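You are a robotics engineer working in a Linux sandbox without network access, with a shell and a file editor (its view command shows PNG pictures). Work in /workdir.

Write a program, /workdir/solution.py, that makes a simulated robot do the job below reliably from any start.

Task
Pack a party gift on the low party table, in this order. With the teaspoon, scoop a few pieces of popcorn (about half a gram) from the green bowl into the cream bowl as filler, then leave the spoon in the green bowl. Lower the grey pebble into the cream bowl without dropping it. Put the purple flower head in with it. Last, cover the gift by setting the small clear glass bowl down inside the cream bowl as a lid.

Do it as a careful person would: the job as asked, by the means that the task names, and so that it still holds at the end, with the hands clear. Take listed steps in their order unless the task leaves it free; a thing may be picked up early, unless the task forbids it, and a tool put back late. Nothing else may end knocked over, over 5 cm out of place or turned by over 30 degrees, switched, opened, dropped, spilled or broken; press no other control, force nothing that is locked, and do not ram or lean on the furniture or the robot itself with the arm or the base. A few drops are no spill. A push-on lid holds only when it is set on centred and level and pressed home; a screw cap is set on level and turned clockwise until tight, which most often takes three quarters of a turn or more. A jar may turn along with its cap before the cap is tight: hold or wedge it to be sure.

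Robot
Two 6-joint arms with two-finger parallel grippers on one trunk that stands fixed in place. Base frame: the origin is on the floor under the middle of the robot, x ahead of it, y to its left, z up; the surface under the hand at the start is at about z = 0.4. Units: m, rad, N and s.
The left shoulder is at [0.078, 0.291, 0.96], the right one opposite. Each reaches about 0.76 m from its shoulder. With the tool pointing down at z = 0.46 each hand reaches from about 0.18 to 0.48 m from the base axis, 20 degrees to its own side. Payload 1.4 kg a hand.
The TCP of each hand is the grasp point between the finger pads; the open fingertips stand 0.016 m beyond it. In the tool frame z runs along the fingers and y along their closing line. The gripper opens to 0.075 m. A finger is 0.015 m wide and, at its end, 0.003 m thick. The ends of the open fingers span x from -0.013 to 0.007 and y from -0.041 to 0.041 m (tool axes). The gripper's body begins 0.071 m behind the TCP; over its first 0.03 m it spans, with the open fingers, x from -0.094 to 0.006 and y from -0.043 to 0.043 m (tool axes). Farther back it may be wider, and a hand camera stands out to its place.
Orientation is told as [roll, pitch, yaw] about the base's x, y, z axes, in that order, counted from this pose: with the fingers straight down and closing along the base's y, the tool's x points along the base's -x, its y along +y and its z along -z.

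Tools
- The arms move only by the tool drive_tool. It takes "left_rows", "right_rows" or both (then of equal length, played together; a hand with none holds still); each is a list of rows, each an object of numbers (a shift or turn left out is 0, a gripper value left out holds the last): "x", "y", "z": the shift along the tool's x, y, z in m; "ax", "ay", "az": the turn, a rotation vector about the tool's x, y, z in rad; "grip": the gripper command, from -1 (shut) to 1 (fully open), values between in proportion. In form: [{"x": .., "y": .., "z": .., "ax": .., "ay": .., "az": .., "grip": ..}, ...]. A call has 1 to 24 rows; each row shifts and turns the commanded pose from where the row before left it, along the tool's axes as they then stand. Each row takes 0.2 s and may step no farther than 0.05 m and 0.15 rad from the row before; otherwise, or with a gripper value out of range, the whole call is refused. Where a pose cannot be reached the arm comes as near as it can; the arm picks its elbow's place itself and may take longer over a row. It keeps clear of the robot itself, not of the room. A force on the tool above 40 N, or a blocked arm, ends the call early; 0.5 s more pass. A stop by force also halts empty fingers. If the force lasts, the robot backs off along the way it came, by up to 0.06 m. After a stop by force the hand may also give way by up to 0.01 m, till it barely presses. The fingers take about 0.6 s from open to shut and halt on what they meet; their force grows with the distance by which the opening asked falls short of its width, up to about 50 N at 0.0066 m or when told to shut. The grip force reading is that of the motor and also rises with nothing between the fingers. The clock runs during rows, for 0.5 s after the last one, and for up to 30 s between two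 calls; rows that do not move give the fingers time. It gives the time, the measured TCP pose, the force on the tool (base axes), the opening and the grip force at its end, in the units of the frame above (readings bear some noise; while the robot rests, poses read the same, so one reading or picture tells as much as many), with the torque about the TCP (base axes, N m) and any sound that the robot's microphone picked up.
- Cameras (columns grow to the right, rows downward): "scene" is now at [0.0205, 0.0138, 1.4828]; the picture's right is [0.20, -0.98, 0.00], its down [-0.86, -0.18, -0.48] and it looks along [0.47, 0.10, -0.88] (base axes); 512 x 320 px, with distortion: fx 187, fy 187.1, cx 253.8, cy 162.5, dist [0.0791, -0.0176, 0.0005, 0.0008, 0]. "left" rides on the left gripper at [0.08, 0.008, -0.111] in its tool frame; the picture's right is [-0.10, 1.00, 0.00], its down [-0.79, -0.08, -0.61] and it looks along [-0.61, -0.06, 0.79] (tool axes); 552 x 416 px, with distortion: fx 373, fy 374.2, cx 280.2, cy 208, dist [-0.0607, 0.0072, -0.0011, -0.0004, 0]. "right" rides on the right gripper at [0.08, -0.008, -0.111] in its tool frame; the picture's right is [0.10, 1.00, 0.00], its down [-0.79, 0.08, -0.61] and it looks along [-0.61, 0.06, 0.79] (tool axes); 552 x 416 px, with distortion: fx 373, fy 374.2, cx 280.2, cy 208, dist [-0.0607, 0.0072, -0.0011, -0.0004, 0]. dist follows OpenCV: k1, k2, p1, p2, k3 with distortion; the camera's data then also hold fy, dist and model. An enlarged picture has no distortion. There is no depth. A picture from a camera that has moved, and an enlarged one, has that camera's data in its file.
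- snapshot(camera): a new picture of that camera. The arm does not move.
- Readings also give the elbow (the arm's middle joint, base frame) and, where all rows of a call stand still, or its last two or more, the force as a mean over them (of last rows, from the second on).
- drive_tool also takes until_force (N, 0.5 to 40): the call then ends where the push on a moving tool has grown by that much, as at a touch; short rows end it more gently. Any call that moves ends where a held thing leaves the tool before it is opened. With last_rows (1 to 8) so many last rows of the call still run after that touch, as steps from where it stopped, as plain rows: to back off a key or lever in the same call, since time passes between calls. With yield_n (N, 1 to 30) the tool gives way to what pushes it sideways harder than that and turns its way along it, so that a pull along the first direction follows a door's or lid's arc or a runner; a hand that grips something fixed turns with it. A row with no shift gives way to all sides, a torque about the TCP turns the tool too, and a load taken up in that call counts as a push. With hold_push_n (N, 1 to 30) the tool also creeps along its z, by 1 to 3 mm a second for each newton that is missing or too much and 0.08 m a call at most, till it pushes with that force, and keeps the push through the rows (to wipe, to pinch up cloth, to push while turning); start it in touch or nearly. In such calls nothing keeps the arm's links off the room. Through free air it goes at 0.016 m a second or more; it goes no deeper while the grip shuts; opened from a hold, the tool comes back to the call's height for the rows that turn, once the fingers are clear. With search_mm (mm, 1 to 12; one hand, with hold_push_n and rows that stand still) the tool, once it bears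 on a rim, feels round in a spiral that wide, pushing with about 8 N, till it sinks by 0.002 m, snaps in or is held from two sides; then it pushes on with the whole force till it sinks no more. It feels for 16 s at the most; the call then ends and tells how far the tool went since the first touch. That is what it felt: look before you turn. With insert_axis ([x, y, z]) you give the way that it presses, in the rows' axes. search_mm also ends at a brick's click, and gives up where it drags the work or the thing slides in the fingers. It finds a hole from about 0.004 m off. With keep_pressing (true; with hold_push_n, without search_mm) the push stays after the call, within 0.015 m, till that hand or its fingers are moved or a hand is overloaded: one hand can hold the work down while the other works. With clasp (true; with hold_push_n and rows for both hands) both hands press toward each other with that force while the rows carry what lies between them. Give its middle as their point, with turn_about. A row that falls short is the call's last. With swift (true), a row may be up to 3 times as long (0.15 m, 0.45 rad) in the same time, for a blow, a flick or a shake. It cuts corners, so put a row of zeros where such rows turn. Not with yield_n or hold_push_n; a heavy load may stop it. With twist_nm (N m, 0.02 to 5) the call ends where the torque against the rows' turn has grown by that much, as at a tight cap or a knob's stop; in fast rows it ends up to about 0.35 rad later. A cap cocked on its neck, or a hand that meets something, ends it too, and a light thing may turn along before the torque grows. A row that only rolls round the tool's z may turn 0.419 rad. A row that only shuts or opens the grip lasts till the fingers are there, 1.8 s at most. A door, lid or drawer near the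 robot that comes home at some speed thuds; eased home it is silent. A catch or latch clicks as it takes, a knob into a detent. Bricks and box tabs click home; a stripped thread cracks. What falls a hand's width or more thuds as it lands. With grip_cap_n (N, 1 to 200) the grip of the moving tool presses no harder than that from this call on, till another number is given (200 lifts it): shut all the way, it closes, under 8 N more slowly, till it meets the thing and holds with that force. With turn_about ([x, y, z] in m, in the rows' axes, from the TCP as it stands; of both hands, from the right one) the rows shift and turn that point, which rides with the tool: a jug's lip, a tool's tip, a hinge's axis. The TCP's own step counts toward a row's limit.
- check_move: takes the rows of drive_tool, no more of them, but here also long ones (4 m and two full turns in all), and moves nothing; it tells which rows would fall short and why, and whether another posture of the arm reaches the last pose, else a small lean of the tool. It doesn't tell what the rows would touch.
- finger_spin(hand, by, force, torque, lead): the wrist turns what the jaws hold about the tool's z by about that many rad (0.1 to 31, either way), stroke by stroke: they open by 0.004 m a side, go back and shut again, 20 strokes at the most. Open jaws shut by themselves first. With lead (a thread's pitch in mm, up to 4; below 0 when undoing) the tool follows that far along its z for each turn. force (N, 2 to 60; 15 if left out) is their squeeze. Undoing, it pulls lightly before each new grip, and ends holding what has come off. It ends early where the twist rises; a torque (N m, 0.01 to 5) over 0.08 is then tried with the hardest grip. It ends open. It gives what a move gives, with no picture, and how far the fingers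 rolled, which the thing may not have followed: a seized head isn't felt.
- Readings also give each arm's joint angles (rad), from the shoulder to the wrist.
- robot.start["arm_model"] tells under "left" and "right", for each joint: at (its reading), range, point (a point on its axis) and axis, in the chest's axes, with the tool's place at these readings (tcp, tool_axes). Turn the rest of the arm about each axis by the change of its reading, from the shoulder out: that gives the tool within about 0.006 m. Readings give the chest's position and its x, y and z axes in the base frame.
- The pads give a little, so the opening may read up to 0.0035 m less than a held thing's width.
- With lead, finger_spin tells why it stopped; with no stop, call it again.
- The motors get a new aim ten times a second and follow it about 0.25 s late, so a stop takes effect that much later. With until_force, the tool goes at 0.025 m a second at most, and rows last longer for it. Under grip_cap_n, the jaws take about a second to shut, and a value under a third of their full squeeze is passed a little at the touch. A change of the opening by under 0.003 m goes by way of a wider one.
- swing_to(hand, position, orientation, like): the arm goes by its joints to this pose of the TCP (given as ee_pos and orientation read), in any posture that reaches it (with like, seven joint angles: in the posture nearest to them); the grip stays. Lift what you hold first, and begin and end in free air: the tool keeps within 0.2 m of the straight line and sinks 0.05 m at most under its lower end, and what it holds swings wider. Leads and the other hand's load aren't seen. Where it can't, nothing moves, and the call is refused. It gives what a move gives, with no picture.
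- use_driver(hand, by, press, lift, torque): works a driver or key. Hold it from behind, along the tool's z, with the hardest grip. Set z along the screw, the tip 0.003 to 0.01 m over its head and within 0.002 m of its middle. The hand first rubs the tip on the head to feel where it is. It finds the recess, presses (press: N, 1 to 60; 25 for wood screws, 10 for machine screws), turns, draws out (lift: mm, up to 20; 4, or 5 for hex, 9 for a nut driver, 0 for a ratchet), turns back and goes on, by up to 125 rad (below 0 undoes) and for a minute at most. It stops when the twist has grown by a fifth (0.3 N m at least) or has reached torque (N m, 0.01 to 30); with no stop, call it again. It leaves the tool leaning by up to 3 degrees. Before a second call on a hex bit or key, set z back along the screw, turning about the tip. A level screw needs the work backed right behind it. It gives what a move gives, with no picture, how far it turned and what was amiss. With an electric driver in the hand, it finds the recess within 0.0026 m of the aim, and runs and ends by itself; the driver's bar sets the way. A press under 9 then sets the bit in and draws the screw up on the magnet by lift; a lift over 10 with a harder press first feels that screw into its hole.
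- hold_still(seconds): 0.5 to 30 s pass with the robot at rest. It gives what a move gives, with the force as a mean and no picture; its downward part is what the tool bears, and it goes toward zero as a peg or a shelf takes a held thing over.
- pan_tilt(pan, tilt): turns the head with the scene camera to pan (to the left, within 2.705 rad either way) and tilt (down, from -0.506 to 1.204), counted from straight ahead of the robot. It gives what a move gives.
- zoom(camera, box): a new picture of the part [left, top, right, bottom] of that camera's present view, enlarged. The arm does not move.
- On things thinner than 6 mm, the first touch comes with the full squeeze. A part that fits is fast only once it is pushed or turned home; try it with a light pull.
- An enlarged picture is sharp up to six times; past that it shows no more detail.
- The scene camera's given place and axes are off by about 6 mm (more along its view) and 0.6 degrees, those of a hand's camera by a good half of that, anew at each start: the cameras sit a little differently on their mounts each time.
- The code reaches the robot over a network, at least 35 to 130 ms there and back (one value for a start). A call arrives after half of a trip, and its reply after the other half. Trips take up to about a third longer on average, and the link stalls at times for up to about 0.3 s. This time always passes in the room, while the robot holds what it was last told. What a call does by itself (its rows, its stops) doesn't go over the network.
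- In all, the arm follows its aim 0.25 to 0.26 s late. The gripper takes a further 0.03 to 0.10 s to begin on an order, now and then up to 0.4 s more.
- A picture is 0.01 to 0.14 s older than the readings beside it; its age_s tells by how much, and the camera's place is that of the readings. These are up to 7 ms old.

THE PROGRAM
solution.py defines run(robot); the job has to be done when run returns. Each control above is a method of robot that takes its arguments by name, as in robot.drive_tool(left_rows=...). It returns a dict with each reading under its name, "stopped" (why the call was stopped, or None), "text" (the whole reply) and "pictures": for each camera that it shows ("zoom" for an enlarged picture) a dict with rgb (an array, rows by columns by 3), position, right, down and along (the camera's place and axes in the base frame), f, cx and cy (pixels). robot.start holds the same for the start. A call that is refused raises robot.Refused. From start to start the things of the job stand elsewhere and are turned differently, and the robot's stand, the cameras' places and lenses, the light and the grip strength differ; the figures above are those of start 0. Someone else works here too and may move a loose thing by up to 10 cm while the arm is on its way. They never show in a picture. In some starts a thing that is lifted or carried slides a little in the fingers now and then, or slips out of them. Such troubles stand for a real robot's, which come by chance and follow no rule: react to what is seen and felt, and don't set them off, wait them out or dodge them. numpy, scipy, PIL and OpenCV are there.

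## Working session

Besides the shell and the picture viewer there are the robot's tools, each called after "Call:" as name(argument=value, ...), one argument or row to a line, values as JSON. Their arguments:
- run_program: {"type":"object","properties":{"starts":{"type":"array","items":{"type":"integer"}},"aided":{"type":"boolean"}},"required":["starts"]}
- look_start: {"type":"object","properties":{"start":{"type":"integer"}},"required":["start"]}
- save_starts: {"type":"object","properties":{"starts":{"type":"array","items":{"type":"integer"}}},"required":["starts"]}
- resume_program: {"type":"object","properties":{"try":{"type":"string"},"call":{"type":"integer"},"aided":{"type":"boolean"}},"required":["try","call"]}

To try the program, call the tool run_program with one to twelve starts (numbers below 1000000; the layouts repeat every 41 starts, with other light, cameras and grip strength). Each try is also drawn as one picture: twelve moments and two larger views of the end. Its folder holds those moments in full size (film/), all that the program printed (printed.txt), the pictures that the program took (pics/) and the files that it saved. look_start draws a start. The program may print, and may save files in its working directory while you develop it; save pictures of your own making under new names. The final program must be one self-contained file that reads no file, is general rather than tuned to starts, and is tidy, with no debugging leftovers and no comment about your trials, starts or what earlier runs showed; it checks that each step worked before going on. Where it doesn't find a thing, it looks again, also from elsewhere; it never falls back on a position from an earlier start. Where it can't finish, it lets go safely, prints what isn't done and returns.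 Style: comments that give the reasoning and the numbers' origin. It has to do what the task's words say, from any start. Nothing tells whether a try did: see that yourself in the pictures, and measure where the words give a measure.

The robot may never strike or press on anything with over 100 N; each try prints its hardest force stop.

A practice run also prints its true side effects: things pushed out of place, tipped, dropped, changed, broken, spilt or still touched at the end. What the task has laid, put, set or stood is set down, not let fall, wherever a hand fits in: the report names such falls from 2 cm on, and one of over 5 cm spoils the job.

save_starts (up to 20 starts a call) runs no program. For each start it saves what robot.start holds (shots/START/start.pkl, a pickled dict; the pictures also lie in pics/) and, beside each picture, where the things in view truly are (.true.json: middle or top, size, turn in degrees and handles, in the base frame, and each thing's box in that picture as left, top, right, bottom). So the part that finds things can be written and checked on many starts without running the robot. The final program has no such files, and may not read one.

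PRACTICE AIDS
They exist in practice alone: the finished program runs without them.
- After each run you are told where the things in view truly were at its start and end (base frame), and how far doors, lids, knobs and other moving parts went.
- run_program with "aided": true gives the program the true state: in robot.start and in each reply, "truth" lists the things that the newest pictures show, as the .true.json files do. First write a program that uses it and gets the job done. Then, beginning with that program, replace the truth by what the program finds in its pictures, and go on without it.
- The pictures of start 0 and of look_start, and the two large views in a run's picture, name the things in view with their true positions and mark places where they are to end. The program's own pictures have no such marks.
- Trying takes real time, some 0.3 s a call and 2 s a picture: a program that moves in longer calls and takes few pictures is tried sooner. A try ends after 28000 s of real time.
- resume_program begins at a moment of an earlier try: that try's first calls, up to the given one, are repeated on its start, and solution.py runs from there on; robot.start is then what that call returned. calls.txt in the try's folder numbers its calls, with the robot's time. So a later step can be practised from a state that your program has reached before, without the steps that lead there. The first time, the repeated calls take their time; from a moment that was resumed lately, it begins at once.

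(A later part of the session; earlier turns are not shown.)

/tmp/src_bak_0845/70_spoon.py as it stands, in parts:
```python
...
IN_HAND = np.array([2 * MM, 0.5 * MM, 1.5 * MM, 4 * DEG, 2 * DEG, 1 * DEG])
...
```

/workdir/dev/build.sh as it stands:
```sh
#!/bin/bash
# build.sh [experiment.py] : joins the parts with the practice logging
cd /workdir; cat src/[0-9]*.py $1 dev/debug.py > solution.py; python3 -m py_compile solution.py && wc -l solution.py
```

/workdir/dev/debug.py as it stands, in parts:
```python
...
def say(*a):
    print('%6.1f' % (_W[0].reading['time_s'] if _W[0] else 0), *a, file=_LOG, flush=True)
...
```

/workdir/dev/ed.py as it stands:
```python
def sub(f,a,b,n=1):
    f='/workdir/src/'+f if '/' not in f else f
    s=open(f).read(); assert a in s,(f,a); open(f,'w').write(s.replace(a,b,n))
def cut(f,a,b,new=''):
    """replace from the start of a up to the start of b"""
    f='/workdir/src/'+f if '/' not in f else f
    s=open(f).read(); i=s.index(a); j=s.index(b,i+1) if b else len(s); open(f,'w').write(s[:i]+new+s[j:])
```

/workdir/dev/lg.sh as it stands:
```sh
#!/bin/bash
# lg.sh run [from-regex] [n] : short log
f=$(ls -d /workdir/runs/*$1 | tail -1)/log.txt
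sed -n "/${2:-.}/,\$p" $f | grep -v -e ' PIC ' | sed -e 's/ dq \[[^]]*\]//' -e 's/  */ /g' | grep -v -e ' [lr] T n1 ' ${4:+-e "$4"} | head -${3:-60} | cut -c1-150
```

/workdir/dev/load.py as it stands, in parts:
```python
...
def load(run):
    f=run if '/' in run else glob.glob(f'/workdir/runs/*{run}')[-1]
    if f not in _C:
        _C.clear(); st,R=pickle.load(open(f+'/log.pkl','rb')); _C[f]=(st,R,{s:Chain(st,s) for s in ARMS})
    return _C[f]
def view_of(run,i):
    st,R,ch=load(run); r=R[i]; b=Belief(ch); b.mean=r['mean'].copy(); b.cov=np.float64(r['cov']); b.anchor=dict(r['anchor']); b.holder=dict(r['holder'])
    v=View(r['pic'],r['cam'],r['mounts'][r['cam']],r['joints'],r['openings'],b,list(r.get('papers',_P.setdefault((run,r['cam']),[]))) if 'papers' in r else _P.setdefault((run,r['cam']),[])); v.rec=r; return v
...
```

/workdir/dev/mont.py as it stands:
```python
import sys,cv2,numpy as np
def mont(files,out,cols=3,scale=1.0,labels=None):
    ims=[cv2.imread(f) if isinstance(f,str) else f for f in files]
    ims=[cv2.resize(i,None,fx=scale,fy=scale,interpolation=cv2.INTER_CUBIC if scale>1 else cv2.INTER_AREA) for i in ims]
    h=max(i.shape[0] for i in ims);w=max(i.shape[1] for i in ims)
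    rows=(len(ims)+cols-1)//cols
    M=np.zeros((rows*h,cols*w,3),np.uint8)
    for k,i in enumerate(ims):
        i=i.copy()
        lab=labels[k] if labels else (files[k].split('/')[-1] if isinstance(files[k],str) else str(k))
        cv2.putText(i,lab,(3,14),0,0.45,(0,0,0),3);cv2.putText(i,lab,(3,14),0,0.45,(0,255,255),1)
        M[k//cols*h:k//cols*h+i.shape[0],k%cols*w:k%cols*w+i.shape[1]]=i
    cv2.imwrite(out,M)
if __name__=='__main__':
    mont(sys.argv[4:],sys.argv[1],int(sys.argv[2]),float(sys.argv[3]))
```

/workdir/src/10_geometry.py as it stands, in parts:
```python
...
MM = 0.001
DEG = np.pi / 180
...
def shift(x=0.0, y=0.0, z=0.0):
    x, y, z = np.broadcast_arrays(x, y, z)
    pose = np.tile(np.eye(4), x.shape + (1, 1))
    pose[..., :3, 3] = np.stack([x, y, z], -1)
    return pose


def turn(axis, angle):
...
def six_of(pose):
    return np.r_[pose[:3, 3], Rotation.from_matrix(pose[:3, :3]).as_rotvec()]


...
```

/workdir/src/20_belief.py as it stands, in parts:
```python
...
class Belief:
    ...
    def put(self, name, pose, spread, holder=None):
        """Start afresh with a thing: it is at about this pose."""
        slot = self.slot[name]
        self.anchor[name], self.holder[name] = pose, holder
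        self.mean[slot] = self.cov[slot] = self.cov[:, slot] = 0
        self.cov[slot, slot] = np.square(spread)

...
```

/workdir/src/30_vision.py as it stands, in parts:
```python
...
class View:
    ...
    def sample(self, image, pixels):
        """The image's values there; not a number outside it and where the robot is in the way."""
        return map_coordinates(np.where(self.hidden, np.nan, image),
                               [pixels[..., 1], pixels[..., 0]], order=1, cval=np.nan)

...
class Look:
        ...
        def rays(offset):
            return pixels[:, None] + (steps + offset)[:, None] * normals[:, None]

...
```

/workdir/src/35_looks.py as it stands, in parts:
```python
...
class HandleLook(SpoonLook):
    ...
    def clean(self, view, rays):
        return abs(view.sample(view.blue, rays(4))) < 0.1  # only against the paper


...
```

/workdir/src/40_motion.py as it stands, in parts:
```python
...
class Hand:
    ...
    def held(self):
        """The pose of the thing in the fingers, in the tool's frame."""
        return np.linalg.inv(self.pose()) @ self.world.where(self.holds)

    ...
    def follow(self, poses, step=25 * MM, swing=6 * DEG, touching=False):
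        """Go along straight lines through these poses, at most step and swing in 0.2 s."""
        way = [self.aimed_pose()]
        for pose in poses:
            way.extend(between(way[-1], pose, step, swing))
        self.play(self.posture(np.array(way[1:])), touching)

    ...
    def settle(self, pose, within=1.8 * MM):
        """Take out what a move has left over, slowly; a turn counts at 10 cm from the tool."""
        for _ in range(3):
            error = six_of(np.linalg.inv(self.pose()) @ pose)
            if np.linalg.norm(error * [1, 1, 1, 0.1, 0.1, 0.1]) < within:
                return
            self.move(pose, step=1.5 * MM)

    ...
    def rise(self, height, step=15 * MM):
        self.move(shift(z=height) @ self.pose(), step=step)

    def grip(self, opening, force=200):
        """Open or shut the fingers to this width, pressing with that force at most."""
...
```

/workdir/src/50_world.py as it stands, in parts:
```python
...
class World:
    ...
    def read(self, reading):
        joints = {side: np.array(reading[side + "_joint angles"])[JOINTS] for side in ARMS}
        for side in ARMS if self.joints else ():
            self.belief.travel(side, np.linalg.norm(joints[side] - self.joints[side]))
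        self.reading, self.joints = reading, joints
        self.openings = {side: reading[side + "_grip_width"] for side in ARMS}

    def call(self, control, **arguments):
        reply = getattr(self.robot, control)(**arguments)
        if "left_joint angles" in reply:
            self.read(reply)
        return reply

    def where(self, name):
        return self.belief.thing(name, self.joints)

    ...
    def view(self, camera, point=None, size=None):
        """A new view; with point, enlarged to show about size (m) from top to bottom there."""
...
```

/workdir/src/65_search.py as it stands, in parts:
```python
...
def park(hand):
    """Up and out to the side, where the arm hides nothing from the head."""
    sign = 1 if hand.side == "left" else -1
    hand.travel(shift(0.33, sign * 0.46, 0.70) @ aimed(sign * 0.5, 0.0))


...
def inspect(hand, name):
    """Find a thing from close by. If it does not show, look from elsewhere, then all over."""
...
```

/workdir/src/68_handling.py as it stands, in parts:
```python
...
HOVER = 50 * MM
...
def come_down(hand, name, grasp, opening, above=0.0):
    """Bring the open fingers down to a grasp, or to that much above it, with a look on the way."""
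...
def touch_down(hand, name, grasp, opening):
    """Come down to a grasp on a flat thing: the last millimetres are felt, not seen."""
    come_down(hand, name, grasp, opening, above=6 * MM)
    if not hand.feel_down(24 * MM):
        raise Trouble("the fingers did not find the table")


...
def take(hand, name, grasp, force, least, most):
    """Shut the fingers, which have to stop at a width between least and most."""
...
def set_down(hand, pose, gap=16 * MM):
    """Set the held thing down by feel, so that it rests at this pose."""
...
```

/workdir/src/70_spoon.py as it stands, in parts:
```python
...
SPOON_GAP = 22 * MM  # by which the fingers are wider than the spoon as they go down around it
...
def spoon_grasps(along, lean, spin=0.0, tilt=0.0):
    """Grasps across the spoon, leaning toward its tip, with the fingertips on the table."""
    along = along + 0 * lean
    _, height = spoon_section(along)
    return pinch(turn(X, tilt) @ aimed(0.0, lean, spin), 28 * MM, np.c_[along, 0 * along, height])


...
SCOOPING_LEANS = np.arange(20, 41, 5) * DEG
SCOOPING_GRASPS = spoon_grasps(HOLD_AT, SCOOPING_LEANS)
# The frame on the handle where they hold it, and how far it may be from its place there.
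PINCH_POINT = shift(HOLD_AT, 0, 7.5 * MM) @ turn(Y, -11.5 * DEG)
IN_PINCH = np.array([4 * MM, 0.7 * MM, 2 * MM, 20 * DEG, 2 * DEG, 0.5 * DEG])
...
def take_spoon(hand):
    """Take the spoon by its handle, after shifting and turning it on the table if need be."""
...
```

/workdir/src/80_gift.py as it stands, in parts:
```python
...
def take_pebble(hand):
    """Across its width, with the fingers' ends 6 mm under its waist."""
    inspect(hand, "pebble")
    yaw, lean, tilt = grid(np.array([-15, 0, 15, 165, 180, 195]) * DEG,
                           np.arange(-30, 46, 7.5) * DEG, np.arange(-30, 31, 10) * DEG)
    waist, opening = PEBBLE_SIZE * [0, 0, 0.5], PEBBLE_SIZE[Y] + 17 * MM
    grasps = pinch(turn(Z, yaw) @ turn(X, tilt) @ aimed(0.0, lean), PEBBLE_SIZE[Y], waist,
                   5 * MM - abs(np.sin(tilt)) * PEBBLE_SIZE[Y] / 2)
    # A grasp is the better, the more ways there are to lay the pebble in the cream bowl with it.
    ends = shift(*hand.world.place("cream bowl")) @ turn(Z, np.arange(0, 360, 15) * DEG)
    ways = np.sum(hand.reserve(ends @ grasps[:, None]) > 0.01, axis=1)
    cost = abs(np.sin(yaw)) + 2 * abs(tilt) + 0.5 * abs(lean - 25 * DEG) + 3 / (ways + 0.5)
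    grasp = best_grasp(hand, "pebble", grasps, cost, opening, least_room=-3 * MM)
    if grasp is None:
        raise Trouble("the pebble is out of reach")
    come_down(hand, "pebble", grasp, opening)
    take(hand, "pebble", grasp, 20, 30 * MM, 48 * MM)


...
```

View /tmp/m.png

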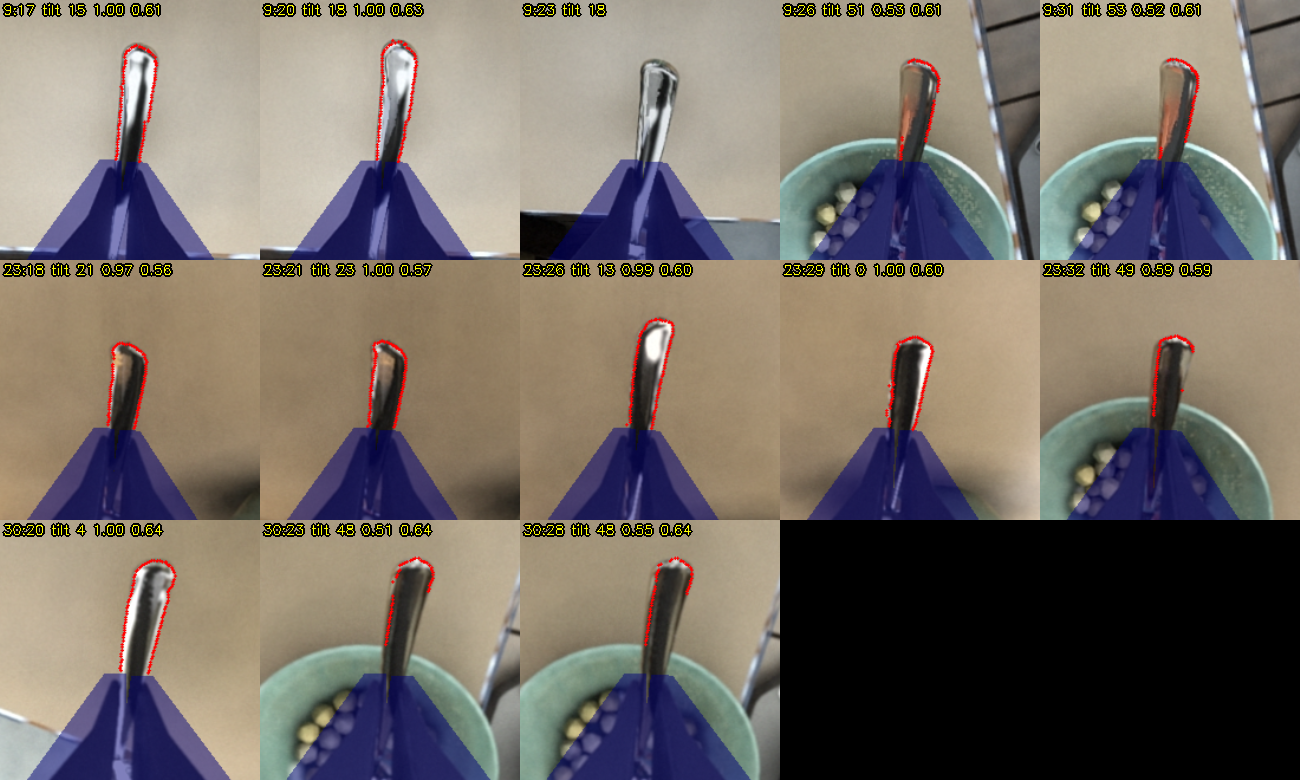

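```bash
cd /workdir; cat > /tmp/a.py <<'E'
exec(open('/workdir/dev/load.py').read())
for run in ['021_start9','021_start23','021_start30','020_start23','019_start2']:
    st,R,ch=load(run); o=[]
    for i,r in enumerate(R):
        t=[t for t in r['truth'] or [] if t['name']=='teaspoon']
        if t and r['cam']=='right' and t[0]['centre'][2]<0.46 and i>10: o.append(('H' if r['openings']['right']<0.008 else '')+str(t[0]['tilt']))
    print(run,' '.join(o))
st,R,ch=load('021_start9'); print([t for t in R[17]['truth'] if t['name']=='teaspoon'])
v=view_of('021_start9',23); print(R[23]['papers'], np.median(v.blue[20:60,100:200]), np.median(v.light[20:60,100:200]))
E
python3 /tmp/a.py
```

```text
021_start9 0 0 18 18 18 18 H15 18 18 H18 18 18 H18
021_start23 0 0 0 0 0 18 18 H21 18 18 H23 18 18 13 13 H13 0 0 H0
021_start30 0 0 13 13 13 13 5 5 H4
020_start23 0 0 18 18 13 13 H13 13 13 H14 13 13 H12 13 13 H13 13 13 H13 13 13 H0 0 0 H0 0 0 H7 13 13 H2 0 0 H1 0 0 H0 0 0 H5 5 5 H5 5 5 H2 0 0 H18 18 18 H22 18 18 H12 18 18 H23 13
019_start2 0 0 H1 H1 5 5 H2 H2 0 0 H1 H1 0 0 H2 H2 0 0 H2 H2 0 0 H3 H3 0 0 H1 H2 0 0 H14 H15 18 18 H92 H92 18 18 H18 H19 18 18 H18 H18 18 18 H5 H5 0 0 H1 H0 0 0 H13 H14 13 13 H13 H14 13 13 H87 H86 18 18 H16 H16 18 18 H18 H18 18 18 H15 H16 18 18 H7 H7 5 5 H19 H19 13 13 H14 H15 0 0 H3 H3 3 3 H5 H5 5
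[{'name': 'teaspoon', 'centre': [0.475, -0.36, 0.445], 'size': [0.14, 0.029, 0.014], 'yaw': -93.0, 'tilt': 15, 'foot_top_z': [0.434, 0.456], 'handles': [[0.476, -0.341, 0.445]]}]
[array([-0.24,  0.04,  5.02], dtype=float32), array([-0.25,  0.04,  5.05], dtype=float32), array([-0.24,  0.04,  5.08], dtype=float32), array([-0.25,  0.04,  5.1 ], dtype=float32), array([-0.21,  0.03,  5.05], dtype=float32), array([-0.24,  0.04,  5.06], dtype=float32), array([-0.27,  0.05,  4.97], dtype=float32), array([-0.26,  0.05,  4.99], dtype=float32), array([-0.16,  0.03,  5.15], dtype=float32), array([-0.15,  0.03,  5.17], dtype=float32), array([-0.26,  0.05,  4.97], dtype=float32), array([-0.16,  0.03,  5.08], dtype=float32), array([-0.15,  0.03,  5.18], dtype=float32), array([-0.26,  0.04,  5.02], dtype=float32), array([-0.12,  0.02,  5.2 ], dtype=float32)] 0.102614105 0.06492853
```

```bash
cd /workdir; dev/lg.sh 021_start23 '>> take_pebble' 44 '>>' | cut -c1-130; cat > /tmp/a.py <<'E'
exec(open('/workdir/dev/load.py').read())
st,R,ch=load('021_start23'); ims=[];lab=[]
for i,r in enumerate(R):
    if r['cam']=='left' and r['t']>300:
        ims.append(r['pic']['rgb'][...,::-1].copy()); lab.append(f"{i} {r['tag']}"); print(i,[ (t['centre'],t['yaw'],t['tilt']) for t in r['truth'] if 'pebble' in t['name']])
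mont(ims,'/tmp/m.png',3,0.8,lab)
E
python3 /tmp/a.py
```

```text
 319.8 l n12 at [438.9 143.7 536.1] err [-0.1 1.4 0.3] F [-7.9 3.3 6.2] w 75.1
 319.8 learn glass bowl REJ shown 1.00 share 0.96 d [-0. 0. 0.] [-0. -0. 0.] -> [456.4 85.6 399.9] 22
 319.8 learn glass bowl ok shown 1.00 share 0.96 d [ 0.2 -0.2 1.8] [-0. -0.3 0.2] -> [442. 139.2 400.1] 0
 319.8 learn pebble ok shown 1.00 share 1.00 d [-6.1 3.3 -0.3] [ 0.1 0.4 -1.1] -> [445.7 136.8 404.4] -1
 321.1 l grip 58 cap 200 -> 58.1 0.1
 323.3 l n8 at [443.9 137.7 478. ] err [3.4 0.6 1. ] F [-2.7 1.2 4.9] w 58.1
 323.3 learn glass bowl ok shown 0.68 share 0.97 d [-2.4 -2. -0.4] [ 0.3 -0.4 -0.1] -> [444.3 135.8 400.2] 1
 323.3 learn pebble ok shown 1.00 share 1.00 d [ 0.1 -0. -0.3] [-0.1 -0.3 0. ] -> [445. 135.9 404.2] -1
 324.9 l n4 at [430. 137.2 443.2] err [-2.3 1.3 -1.4] F [-1.7 1.3 4.9] w 58.1
 326.1 l n3 at [436.2 135. 445. ] err [ 3.8 -1.1 0.3] F [-1.4 1.2 -0.4] w 58.1
 327.3 l n3 at [429.9 136.6 444. ] err [-2.6 0.4 -0.7] F [ 2.1 -0.2 -4.8] w 58.1
 328.3 l n2 at [432.4 137.9 444.8] err [-0.1 1.8 0.3] F [ 0.4 -0.5 -2.4] w 58.1
 330.1 l n6 at [440.7 133.5 427.2] err [ 0.6 -2.3 0.9] F [-3.4 0.6 4.9] w 58.1
 332.2 l grip 0 cap 20 -> 38.1 16.8
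 334.6 l n3 at [443.4 132.1 441.2] err [ 2. -2. 4.5] F [-2.8 0.9 3.8] w 22.6
 335.7 ODD drive_tool stopped in row 3 (left hand): the held thing left the tool; the commanded pose is now the measured one {'sto
 335.7 l n5 at [442.4 131.2 450. ] err [ -1.2 -0.7 -41.1] F [-3.2 2. 4.6] w 9.6
 335.7 TROUBLE lower_pebble the left arm halted: stopped in row 3 (left hand): the held thing left the tool; the commanded pose is
 338.6 l grip 0 cap 20 -> 0.0 40.1
 340.0 l n4 at [440.8 133.7 496.3] err [-2.5 2. -3.8] F [ 2.5 -1.4 -4.3] w 0.0
 340.8 r n1 at [ 330.7 -459.6 699.7] err [ 0.7 0.4 -0.3] F [-2.1 1.5 1.1] w 21.8
 343.9 l n13 at [328.1 461.3 701.1] err [-1.8 1.8 1.2] F [ 2.1 1.7 -2.3] w 0.0
 343.9 learn cream bowl ok shown 1.00 share 0.97 d [-0. -0. -0.] [ 0. 0. -0.] -> [340.4 -29.1 400.2] 1
 343.9 COUNT popcorn_in_cream 5
 347.2 l n12 at [437.2 135.7 536.2] err [-0.4 -1.8 0.4] F [-7.1 3. 5.6] w 0.0
 347.2 learn cream bowl ok shown 0.32 share 1.00 d [ 3.6 1.3 -2.8] [ 0.5 -0.1 0.6] -> [341.8 -29.7 400.2] 1
 347.2 learn glass bowl ok shown 0.84 share 0.93 d [ 0.3 -0. 1.8] [ 0.2 -0.1 2.9] -> [445.8 134.6 400.5] 3
 347.2 learn pebble ok shown 1.00 share 1.00 d [ 5.9 -5.4 0.1] [-0.5 -0. 7.3] -> [452.7 125.8 404.6] 6
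 348.7 l grip 58 cap 200 -> 57.7 0.1
 350.9 l n8 at [448.8 127.2 477.5] err [-0.2 0.6 0.4] F [-1.1 0.6 4.3] w 57.7
 350.9 learn glass bowl ok shown 0.64 share 0.96 d [-1.7 -0.8 -0.9] [ 0.1 -0.1 -0.1] -> [445.7 134.4 400.5] 3
 350.9 learn pebble ok shown 1.00 share 1.00 d [0.1 0.1 0.1] [-0.1 -0.4 0.6] -> [452.7 125.7 404.6] 6
 352.5 l n4 at [439.6 125.2 443. ] err [-0.7 0.5 -2. ] F [-4.1 2.5 6.3] w 57.7
 353.5 l n2 at [436.8 125.9 442.8] err [-3.6 1.1 -2.1] F [ 1.7 -0.8 -4.4] w 57.7
 354.7 l n3 at [441.7 125.5 446.2] err [1.3 0.8 1.1] F [ 1.5 -0.9 -6.2] w 57.7
 355.7 l n2 at [441.7 122.8 446.1] err [ 1.4 -1.9 0.9] F [-2.7 2.3 3.6] w 57.7
 357.4 l n6 at [450.1 124.8 427.8] err [ 2.1 -0.6 1.2] F [-5.4 2.5 8.6] w 57.7
 359.6 l grip 0 cap 20 -> 37.4 15.9
 361.1 ODD drive_tool stopped in row 3 (left hand): the held thing left the tool; the commanded pose is now the measured one {'sto
 361.1 l n3 at [449.2 123.4 436.8] err [-1. -1.7 -1.2] F [ 3.3 -1.2 -3.5] w 23.3
 361.1 TROUBLE take_pebble the left arm halted: stopped in row 3 (left hand): the held thing left the tool; the commanded pose is 
 361.1 TROUBLE lower_pebble the left arm halted: stopped in row 3 (left hand): the held thing left the tool; the commanded pose is
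 363.9 l grip 0 cap 20 -> 0.0 10.3
 365.3 l n4 at [448.3 127.1 487.2] err [-2.6 2.3 -2.1] F [ 2.7 -0.9 -6.4] w 0.0
39 [([0.441, 0.139, 0.416], 180.0, 0)]
40 [([0.441, 0.139, 0.416], 180.0, 0)]
42 [([0.449, 0.131, 0.416], -172.0, 0)]
43 [([0.449, 0.131, 0.416], -172.0, 0)]
45 [([0.452, 0.129, 0.417], -164.0, 0)]
46 [([0.452, 0.129, 0.417], -164.0, 0)]
```

View /tmp/m.png

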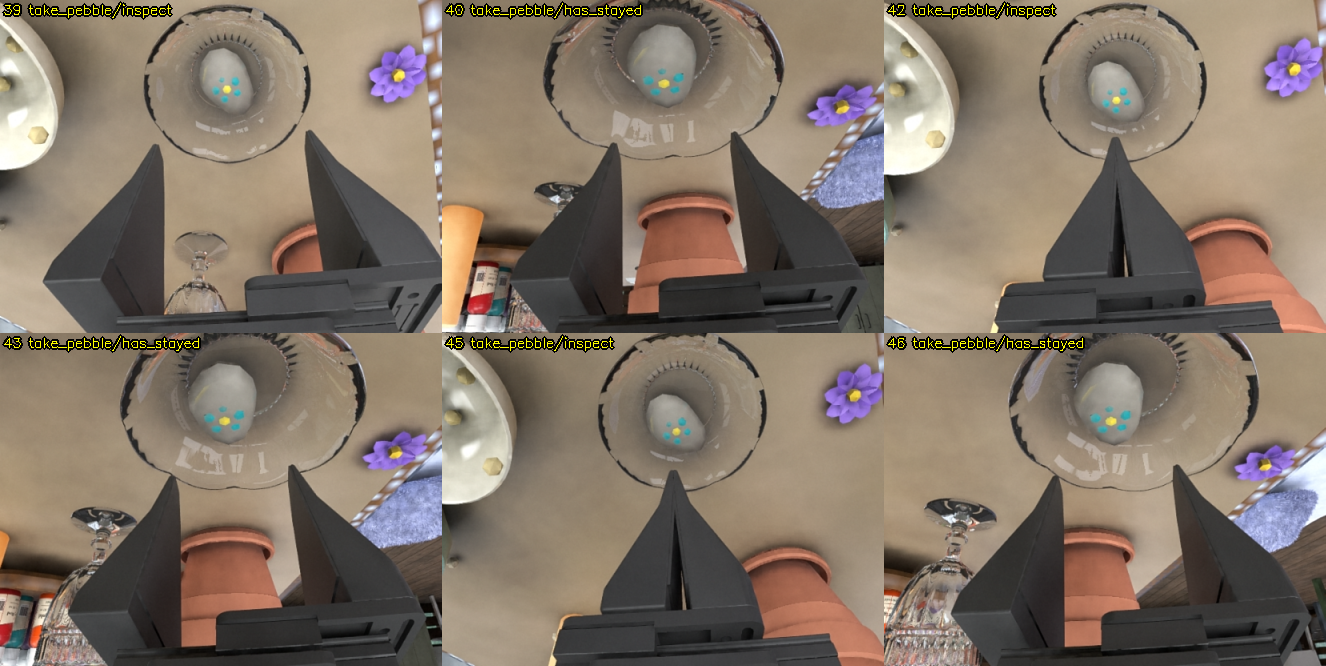

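```bash
cd /workdir; cat > dev/exp9.py <<'E'
def tilt(world):
    world.view("right")
    return [(t["tilt"], t["foot_top_z"][0]) for t in world.truth if t["name"] == "teaspoon"]
def let_go(hand, gap):
    name = hand.holds
    pose = hand.world.where(name)
    a = tilt(hand.world) if name == "spoon" else 0
    hand.grip(hand.opening + gap)
    b = tilt(hand.world) if name == "spoon" else 0
    hand.world.settle(name, pose)
    out = hand.pose() @ shift(z=-25 * MM)
    hand.follow([out, shift(z=HOVER / 2) @ out], step=6 * MM)
    if name == "spoon": say("NOTE", a, b, tilt(hand.world), "believed %.0f hand %.0f" % (np.arccos(pose[2, 2]) / DEG, np.arcsin(hand.pose()[2, 1]) / DEG))
def pinch_trials(world):
    hand = world.hands["right"]
    take_spoon(hand); set_down(hand, hand.source); park(hand)
    take_pebble(world.hands["left"]); world.hands["left"].rise(0.04); world.call("hold_still", seconds=5); set_down(world.hands["left"], world.hands["left"].source)
STEPS = [(find_things, "f"), (pinch_trials, "p")]
E
cat > /tmp/e.py <<'E'
exec(open('/workdir/dev/ed.py').read())
sub('80_gift.py','''    come_down(hand, "pebble", grasp, opening)
''','''    touch_down(hand, "pebble", grasp, opening)
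''')
sub('35_looks.py','''        return abs(view.sample(view.blue, rays(4))) < 0.1  # only against the paper''','''        return abs(view.sample(view.green, rays(4))) < 0.05  # not against the green bowl''')
E
python3 /tmp/e.py; dev/build.sh dev/exp9.py
```

```text
2154 solution.py
```

Call:
run_program(
  starts=[9,23],
  aided=true,
)

```text
start 9: the program ran to its end; ended at 165 s after 132 calls; force stops 0; side effects: none; picture: runs/022_start9/film.png
truly, at the start (base frame, m): teaspoon middle [0.566, -0.37, 0.407], turned -105.0 degrees; snack bowl middle [0.404, -0.179, 0.431], turned 177.0 degrees; snack bowl middle [0.45, -0.02, 0.431], turned 180.0 degrees; painted pebble middle [0.491, 0.139, 0.416], turned 180.0 degrees; fresh flower head middle [0.606, 0.189, 0.406], turned 110.0 degrees; glass rinse bowl middle [0.49, 0.14, 0.42], turned 180.0 degrees; fine paint brush middle [0.363, 0.169, 0.403], turned -1.0 degrees; fine paint brush middle [0.371, 0.171, 0.403], turned -1.0 degrees; fine paint brush middle [0.378, 0.173, 0.403], turned 0.0 degrees; fine paint brush middle [0.385, 0.175, 0.403], turned 0.0 degrees; fine paint brush middle [0.392, 0.177, 0.403], turned 0.0 degrees; fine paint brush middle [0.356, 0.177, 0.403], turned -1.0 degrees; fine paint brush middle [0.349, 0.175, 0.403], turned -1.0 degrees; flameless candle middle [0.723, -0.166, 0.473], turned -30.0 degrees; glass goblet middle [0.688, -0.001, 0.49], turned 100.0 degrees; candle switch middle [0.709, -0.192, 0.424], slid to 0.009 (shut 0.0, open 0.009)
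truly, at the end (base frame, m): teaspoon middle [0.494, -0.363, 0.407], turned -69.0 degrees; snack bowl middle [0.404, -0.179, 0.431], turned 177.0 degrees; snack bowl middle [0.45, -0.02, 0.431], turned 180.0 degrees; painted pebble middle [0.493, 0.141, 0.416], turned 180.0 degrees; fresh flower head middle [0.606, 0.189, 0.406], turned 110.0 degrees; glass rinse bowl middle [0.492, 0.14, 0.42], turned 179.0 degrees; fine paint brush middle [0.392, 0.177, 0.403], turned 0.0 degrees; fine paint brush middle [0.385, 0.175, 0.403], turned 0.0 degrees; fine paint brush middle [0.378, 0.173, 0.403], turned 0.0 degrees; fine paint brush middle [0.371, 0.171, 0.403], turned -1.0 degrees; fine paint brush middle [0.363, 0.169, 0.403], turned -1.0 degrees; fine paint brush middle [0.356, 0.177, 0.403], turned -1.0 degrees; fine paint brush middle [0.349, 0.175, 0.403], turned -1.0 degrees; glass goblet middle [0.688, -0.001, 0.49], turned 100.0 degrees; large clay pot middle [0.767, 0.143, 0.476], turned 33.0 degrees; large clay saucer middle [0.767, 0.143, 0.411], turned -67.0 degrees
truly, parts that move: candle switch slides from 0 (shut) to 9 (open) mm: 9 at the start, 9 to 9 on the way, 9 at the end; flip lid turns from 0 (shut) to 150 (open) degrees: -0 at the start, -0 to -0 on the way, -0 at the end; flip lid turns from 0 (shut) to 150 (open) degrees: -0 at the start, -0 to -0 on the way, -0 at the end; flip lid turns from 0 (shut) to 150 (open) degrees: -0 at the start, -0 to -0 on the way, -0 at the end; flip lid turns from 0 (shut) to 150 (open) degrees: -0 at the start, -0 to -0 on the way, -0 at the end; flip lid turns from 0 (shut) to 150 (open) degrees: -0 at the start, -0 to -0 on the way, -0 at the end; flip lid turns from 0 (shut) to 150 (open) degrees: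 -0 at the start, -0 to -0 on the way, -0 at the end
The gift is packed.

start 23: the program ran to its end; ended at 285 s after 237 calls; force stops 0; side effects: none; picture: runs/022_start23/film.png
truly, at the start (base frame, m): teaspoon middle [0.487, -0.35, 0.407], turned 109.0 degrees; snack bowl middle [0.39, -0.18, 0.431], turned 180.0 degrees; snack bowl middle [0.338, -0.026, 0.431], turned -180.0 degrees; painted pebble middle [0.441, 0.139, 0.416], turned 180.0 degrees; fresh flower head middle [0.503, 0.274, 0.406], turned -120.0 degrees; glass rinse bowl middle [0.44, 0.14, 0.42], turned 180.0 degrees; fine paint brush middle [0.342, 0.177, 0.403], turned 0.0 degrees; fine paint brush middle [0.335, 0.175, 0.403], turned 0.0 degrees; fine paint brush middle [0.328, 0.173, 0.403], turned 0.0 degrees; fine paint brush middle [0.321, 0.171, 0.403], turned -1.0 degrees; fine paint brush middle [0.313, 0.169, 0.403], turned -1.0 degrees; fine paint brush middle [0.306, 0.177, 0.403], turned -1.0 degrees; fine paint brush middle [0.299, 0.175, 0.403], turned -1.0 degrees; glass goblet middle [0.638, -0.001, 0.49], turned 100.0 degrees; flameless candle middle [0.673, -0.166, 0.473], turned -30.0 degrees; flip lid middle [0.76, -0.208, 0.548], turned to -0.0 degrees (shut 0.0, open 150.0)
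truly, at the end (base frame, m): teaspoon middle [0.491, -0.356, 0.407], turned 73.0 degrees; snack bowl middle [0.39, -0.18, 0.431], turned 180.0 degrees; snack bowl middle [0.338, -0.026, 0.431], turned -180.0 degrees; painted pebble middle [0.452, 0.134, 0.416], turned -180.0 degrees; fresh flower head middle [0.503, 0.274, 0.406], turned -120.0 degrees; glass rinse bowl middle [0.442, 0.138, 0.42], turned 179.0 degrees; fine paint brush middle [0.342, 0.177, 0.403], turned 0.0 degrees; fine paint brush middle [0.335, 0.175, 0.403], turned 0.0 degrees; fine paint brush middle [0.328, 0.173, 0.403], turned 0.0 degrees; fine paint brush middle [0.321, 0.171, 0.403], turned -1.0 degrees; fine paint brush middle [0.313, 0.169, 0.403], turned -1.0 degrees; fine paint brush middle [0.306, 0.177, 0.403], turned -1.0 degrees; fine paint brush middle [0.299, 0.175, 0.403], turned -1.0 degrees; glass goblet middle [0.638, -0.001, 0.49], turned 100.0 degrees; large clay pot middle [0.717, 0.143, 0.476], turned 33.0 degrees; large clay saucer middle [0.717, 0.143, 0.411], turned -67.0 degrees
truly, parts that move: flip lid turns from 0 (shut) to 150 (open) degrees: -0 at the start, -0 to -0 on the way, -0 at the end; flip lid turns from 0 (shut) to 150 (open) degrees: -0 at the start, -0 to -0 on the way, -0 at the end; flip lid turns from 0 (shut) to 150 (open) degrees: -0 at the start, -0 to -0 on the way, -0 at the end; flip lid turns from 0 (shut) to 150 (open) degrees: -0 at the start, -0 to -0 on the way, -0 at the end; candle switch slides from 0 (shut) to 9 (open) mm: 9 at the start, 9 to 9 on the way, 9 at the end; flip lid turns from 0 (shut) to 150 (open) degrees: -0 at the start, -0 to -0 on the way, -0 at the end; flip lid turns from 0 (shut) to 150 (open) degrees: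 -0 at the start, -0 to -0 on the way, -0 at the end
The gift is packed.
```

```bash
cd /workdir; grep -h -e NOTE -e ROLL -e TROUBLE -e TOUCH -e 'grip 0' runs/022_start*/log.txt | cut -c1-130
```

```text
  49.0 TOUCH True tip -2.8 
  50.0 r grip 0 cap 200 -> 4.8 57.2
  59.8 TOUCH True tip -2.0 load -2.5
  64.5 NOTE [(17, 0.396)] [(18, 0.396)] [(18, 0.396)] believed 0 hand 0
  82.9 TOUCH True tip -1.7 
  83.9 r grip 0 cap 200 -> 5.6 56.5
  86.3 ROLL -13 x -22 tilt 21/13
  95.1 TOUCH True tip -2.4 load -1.5
  99.5 NOTE [(8, 0.398)] [(18, 0.396)] [(18, 0.396)] believed 0 hand -15
 117.6 TOUCH True tip -1.3 
 118.6 r grip 0 cap 200 -> 5.6 56.7
 120.9 ROLL -15 x -22 tilt 24/16
 129.3 TOUCH True tip -2.1 load -1.0
 134.0 NOTE [(10, 0.398)] [(18, 0.396)] [(18, 0.396)] believed 0 hand -17
 154.2 TOUCH True tip -1.0 
 155.2 r grip 0 cap 200 -> 5.6 56.5
 157.5 ROLL -18 x -22 tilt 27/18
 167.2 TOUCH True tip -1.0 load 0.1
 171.9 NOTE [(13, 0.396)] [(18, 0.396)] [(18, 0.396)] believed 1 hand -20
 192.2 TOUCH True tip -0.0 
 193.2 r grip 0 cap 200 -> 4.8 57.1
 195.5 ROLL -29 x -22 tilt 41/29
 202.6 TOUCH True tip 1.8 load 2.5
 206.9 NOTE [(62, 0.394)] [(5, 0.399)] [(5, 0.399)] believed 1 hand -31
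 225.4 TOUCH True tip -0.1 
 226.4 r grip 0 cap 200 -> 5.9 56.8
 228.8 ROLL -6 x -20 tilt 4/6
 235.5 TOUCH True tip -0.6 load -0.9
 239.8 NOTE [(1, 0.399)] [(0, 0.4)] [(0, 0.4)] believed 0 hand -7
 261.2 TOUCH True tip 1.2 
 263.2 l grip 0 cap 20 -> 39.2 17.0
 281.8 TOUCH True tip 1.3 load -3.6
  47.3 TOUCH True tip 2.8 
  75.7 TOUCH True tip -2.7 
  76.7 r grip 0 cap 200 -> 4.7 59.3
  86.8 TOUCH True tip 0.1 load -3.9
  91.9 NOTE [(18, 0.396)] [(18, 0.396)] [(18, 0.396)] believed 1 hand 15
 107.4 TOUCH True tip -0.1 
 108.4 r grip 0 cap 200 -> 5.9 59.2
 110.8 ROLL -3 x -18 tilt 8/3
 117.5 TOUCH True tip -0.8 load -0.9
 121.4 NOTE [(5, 0.399)] [(5, 0.399)] [(18, 0.396)] believed 0 hand -4
 143.1 TOUCH True tip 6.1 
 145.3 l grip 0 cap 20 -> 39.0 16.3
 161.3 TOUCH True tip 7.0 load 2.3
```

```bash
cd /workdir; sed -i 's/turn(Y, -11.5 \* DEG)/turn(Y, -9.5 * DEG)/' src/70_spoon.py; cat > dev/exp9.py <<'E'
def tilt(world):
    world.view("right")
    return [t["tilt"] for t in world.truth if t["name"] == "teaspoon"]
def pinch_trials(world):
    hand = world.hands["right"]
    take_spoon(hand)
    home = shift(-0.025) @ hand.source
    for k, off in enumerate((4, 4, 7, 7, 10, 10) * 2):
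        sign = 1 if k % 2 else -1
        if not hand.holds: break
        set_down(hand, home @ turn(X, sign * 16 * DEG), 22 * MM)
        inspect(hand, "spoon")
        a = [t["tilt"] for t in world.truth if t["name"] == "teaspoon"]
        grasp = SCOOPING_GRASPS[2]
        width = 6.2 * MM
        # rolled by +: the top leans to -y, so the finger on that side has to push toward +y
        g = shift(0, sign * off * MM) @ grasp
        touch_down(hand, "spoon", g, width + SPOON_GAP + off * MM)
        err = six_of(np.linalg.inv(world.where("spoon")) @ hand.pose() @ np.linalg.inv(grasp))
        if k >= 6: hand.grip(12 * MM, 4)
        take(hand, "spoon", grasp, 200, 0.001, 0.02)
        world.belief.put("spoon", np.linalg.inv(grasp), IN_HAND, hand.side)
        b = tilt(world)
        hand.rise(30 * MM); is_held_flat(hand, 1)
        say("NOTE", sign * off, "slow" * (k >= 6), "err %.1f" % (err[1] * 1e3), a, b, "est %.0f w %.1f" % (np.arcsin(hand.held()[Y, Z]) / DEG, hand.opening * 1e3))
def is_held_flat(hand, tolerance, f=is_held_flat): f(hand, tolerance); return True
STEPS = [(find_things, "f"), (pinch_trials, "p")]
E
dev/build.sh dev/exp9.py
```

```text
2163 solution.py
```

Call:
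run_program(
  starts=[2,23],
  aided=true,
)

```text
start 2: the program ran to its end; ended at 496 s after 423 calls; force stops 0; side effects: teaspoon is still touched; picture: runs/023_start2/film.png
truly, at the start (base frame, m): teaspoon middle [0.491, -0.275, 0.407], turned -6.0 degrees; snack bowl middle [0.472, -0.137, 0.431], turned -6.0 degrees; snack bowl middle [0.45, 0.03, 0.431], turned 180.0 degrees; painted pebble middle [0.492, 0.189, 0.416], turned 180.0 degrees; fresh flower head middle [0.552, 0.319, 0.406], turned 44.0 degrees; glass rinse bowl middle [0.49, 0.19, 0.42], turned 180.0 degrees; fine paint brush middle [0.392, 0.227, 0.403], turned 0.0 degrees; fine paint brush middle [0.385, 0.225, 0.403], turned 0.0 degrees; fine paint brush middle [0.378, 0.223, 0.403], turned 0.0 degrees; fine paint brush middle [0.371, 0.221, 0.403], turned -1.0 degrees; fine paint brush middle [0.363, 0.219, 0.403], turned -1.0 degrees; fine paint brush middle [0.356, 0.227, 0.403], turned -1.0 degrees; fine paint brush middle [0.349, 0.225, 0.403], turned -1.0 degrees; glass goblet middle [0.688, 0.049, 0.49], turned 100.0 degrees; large clay pot middle [0.767, 0.193, 0.476], turned 33.0 degrees
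truly, at the end (base frame, m): teaspoon middle [0.473, -0.262, 0.444], turned -7.0 degrees; snack bowl middle [0.472, -0.137, 0.431], turned -6.0 degrees; snack bowl middle [0.45, 0.03, 0.431], turned 180.0 degrees; painted pebble middle [0.492, 0.189, 0.416], turned 180.0 degrees; fresh flower head middle [0.552, 0.319, 0.406], turned 44.0 degrees; glass rinse bowl middle [0.49, 0.19, 0.42], turned 180.0 degrees; candle switch middle [0.709, -0.142, 0.424], slid to 0.009 (shut 0.0, open 0.009); flameless candle middle [0.723, -0.116, 0.473], turned -30.0 degrees; paint bottle middle [0.816, -0.192, 0.497], turned 142.0 degrees; paint bottle middle [0.809, -0.159, 0.497], turned 149.0 degrees; fine paint brush middle [0.356, 0.227, 0.403], turned -1.0 degrees; fine paint brush middle [0.349, 0.225, 0.403], turned -1.0 degrees; fine paint brush middle [0.392, 0.227, 0.403], turned 0.0 degrees; fine paint brush middle [0.385, 0.225, 0.403], turned 0.0 degrees; flip lid middle [0.816, -0.192, 0.548], turned to -0.0 degrees (shut 0.0, open 150.0); fine paint brush middle [0.378, 0.223, 0.403], turned 0.0 degrees
truly, parts that move: candle switch slides from 0 (shut) to 9 (open) mm: 9 at the start, 9 to 9 on the way, 9 at the end; flip lid turns from 0 (shut) to 150 (open) degrees: -0 at the start, -0 to -0 on the way, -0 at the end; flip lid turns from 0 (shut) to 150 (open) degrees: -0 at the start, -0 to -0 on the way, -0 at the end; flip lid turns from 0 (shut) to 150 (open) degrees: -0 at the start, -0 to -0 on the way, -0 at the end; flip lid turns from 0 (shut) to 150 (open) degrees: -0 at the start, -0 to -0 on the way, -0 at the end; flip lid turns from 0 (shut) to 150 (open) degrees: -0 at the start, -0 to -0 on the way, -0 at the end
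The gift is packed.

start 23: the program ran to its end; ended at 444 s after 328 calls; force stops 0; side effects: none; picture: runs/023_start23/film.png
truly, at the start (base frame, m): teaspoon middle [0.487, -0.35, 0.407], turned 109.0 degrees; snack bowl middle [0.39, -0.18, 0.431], turned 180.0 degrees; snack bowl middle [0.338, -0.026, 0.431], turned -180.0 degrees; painted pebble middle [0.441, 0.139, 0.416], turned 180.0 degrees; fresh flower head middle [0.503, 0.274, 0.406], turned -120.0 degrees; glass rinse bowl middle [0.44, 0.14, 0.42], turned 180.0 degrees; fine paint brush middle [0.342, 0.177, 0.403], turned 0.0 degrees; fine paint brush middle [0.335, 0.175, 0.403], turned 0.0 degrees; fine paint brush middle [0.328, 0.173, 0.403], turned 0.0 degrees; fine paint brush middle [0.321, 0.171, 0.403], turned -1.0 degrees; fine paint brush middle [0.313, 0.169, 0.403], turned -1.0 degrees; fine paint brush middle [0.306, 0.177, 0.403], turned -1.0 degrees; fine paint brush middle [0.299, 0.175, 0.403], turned -1.0 degrees; glass goblet middle [0.638, -0.001, 0.49], turned 100.0 degrees; flameless candle middle [0.673, -0.166, 0.473], turned -30.0 degrees; flip lid middle [0.76, -0.208, 0.548], turned to -0.0 degrees (shut 0.0, open 150.0)
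truly, at the end (base frame, m): teaspoon middle [0.44, -0.349, 0.408], turned 67.0 degrees; snack bowl middle [0.39, -0.18, 0.431], turned 180.0 degrees; snack bowl middle [0.338, -0.026, 0.431], turned -180.0 degrees; painted pebble middle [0.441, 0.139, 0.416], turned 180.0 degrees; fresh flower head middle [0.503, 0.274, 0.406], turned -120.0 degrees; glass rinse bowl middle [0.44, 0.14, 0.42], turned 180.0 degrees; fine paint brush middle [0.306, 0.177, 0.403], turned -1.0 degrees; fine paint brush middle [0.342, 0.177, 0.403], turned 0.0 degrees; fine paint brush middle [0.335, 0.175, 0.403], turned 0.0 degrees; fine paint brush middle [0.299, 0.175, 0.403], turned -1.0 degrees; fine paint brush middle [0.328, 0.173, 0.403], turned 0.0 degrees; fine paint brush middle [0.321, 0.171, 0.403], turned -1.0 degrees; fine paint brush middle [0.313, 0.169, 0.403], turned -1.0 degrees
truly, parts that move: flip lid turns from 0 (shut) to 150 (open) degrees: -0 at the start, -0 to -0 on the way, -0 at the end; flip lid turns from 0 (shut) to 150 (open) degrees: -0 at the start, -0 to -0 on the way, -0 at the end; flip lid turns from 0 (shut) to 150 (open) degrees: -0 at the start, -0 to -0 on the way, -0 at the end; flip lid turns from 0 (shut) to 150 (open) degrees: -0 at the start, -0 to -0 on the way, -0 at the end; candle switch slides from 0 (shut) to 9 (open) mm: 9 at the start, 9 to 9 on the way, 9 at the end; flip lid turns from 0 (shut) to 150 (open) degrees: -0 at the start, -0 to -0 on the way, -0 at the end; flip lid turns from 0 (shut) to 150 (open) degrees: -0 at the start, -0 to -0 on the way, -0 at the end
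pinch_trials: the spoon is not where it was
pinch_trials: the spoon is not where it was
pinch_trials: the spoon is not where it was
Not done: p
```

```bash
cd /workdir; grep -h -e NOTE -e TROUBLE runs/023_start*/log.txt | cut -c1-130
```

```text
  84.3 NOTE -4  err -4.0 [18] [18] est -8 w 5.4
 117.3 NOTE 4  err 3.5 [13] [16] est 11 w 5.4
 150.3 NOTE -7  err -6.5 [18] [93] est 0 w 2.0
 184.7 NOTE 7  err 7.8 [18] [3] est 3 w 5.4
 220.0 NOTE -10  err -10.8 [13] [18] est -8 w 5.4
 253.1 NOTE 10  err 8.4 [13] [88] est 61 w 1.7
 294.6 NOTE -4 slow err -4.3 [0] [3] est -0 w 5.4
 334.6 NOTE 4 slow err 3.0 [5] [10] est 8 w 5.4
 375.2 NOTE -7 slow err -8.2 [18] [33] est -24 w 5.1
 417.0 NOTE 7 slow err 6.4 [13] [7] est 4 w 5.4
 454.5 NOTE -10 slow err -9.8 [18] [26] est -16 w 5.1
 496.4 NOTE 10 slow err 9.2 [18] [13] est 12 w 5.4
 126.6 NOTE -4  err -4.6 [13] [4] est -4 w 5.9
 163.7 NOTE 4  err 5.1 [5] [5] est -4 w 5.9
 200.7 NOTE -7  err -7.4 [18] [92] est -0 w 1.9
 236.2 NOTE 7  err 6.3 [18] [18] est -16 w 5.6
 275.0 NOTE -10  err -8.4 [18] [92] est 0 w 1.9
 309.5 NOTE 10  err 12.1 [176] [86] est 0 w 1.9
 344.3 NOTE -4 slow err -5.2 [18] [91] est 0 w 1.9
 381.9 NOTE 4 slow err 3.5 [176] [164] est 0 w 5.6
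 403.5 TROUBLE pinch_trials the spoon is not where it was
 418.8 TROUBLE pinch_spoon the spoon is not where it was
 418.8 TROUBLE take_spoon the spoon is not where it was
 418.8 TROUBLE pinch_trials the spoon is not where it was
 434.0 TROUBLE pinch_spoon the spoon is not where it was
 434.0 TROUBLE take_spoon the spoon is not where it was
 434.0 TROUBLE pinch_trials the spoon is not where it was
```

```bash
cd /workdir; cat > dev/exp9.py <<'E'
def tilt(world):
    world.view("right")
    return [t["tilt"] for t in world.truth if t["name"] == "teaspoon"]
def pinch_trials(world):
    hand = world.hands["right"]
    take_spoon(hand)
    home = shift(-0.025) @ hand.source
    for k, off in enumerate((0, 0, 0, 0, 3, 3, -3, -3)):
        sign = 1 if k % 2 else -1
        set_down(hand, home @ turn(X, sign * 16 * DEG), 22 * MM)
        inspect(hand, "spoon")
        a = [t["tilt"] for t in world.truth if t["name"] == "teaspoon"]
        touch_down(hand, "spoon", shift(0, off * MM) @ spoon_grasps(-50 * MM, SCOOPING_LEANS)[2], 2 * MM)
        p = tilt(world)
        hand.rise(10 * MM, step=3 * MM)
        grasp = SCOOPING_GRASPS[2]
        touch_down(hand, "spoon", grasp, 28 * MM)
        q = [t["tilt"] for t in world.truth if t["name"] == "teaspoon"]
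        take(hand, "spoon", grasp, 200, 0.001, 0.02)
        hand.rise(30 * MM); is_held_flat(hand, 1)
        b = [t["tilt"] for t in world.truth if t["name"] == "teaspoon"]
        say("NOTE", sign, off, a, "pat", p, q, "held", b, "est %.0f w %.1f" % (np.arcsin(hand.held()[Y, Z]) / DEG, hand.opening * 1e3))
def is_held_flat(hand, tolerance, f=is_held_flat): f(hand, tolerance); return True
STEPS = [(find_things, "f"), (pinch_trials, "p")]
E
dev/build.sh dev/exp9.py
```

```text
2160 solution.py
```

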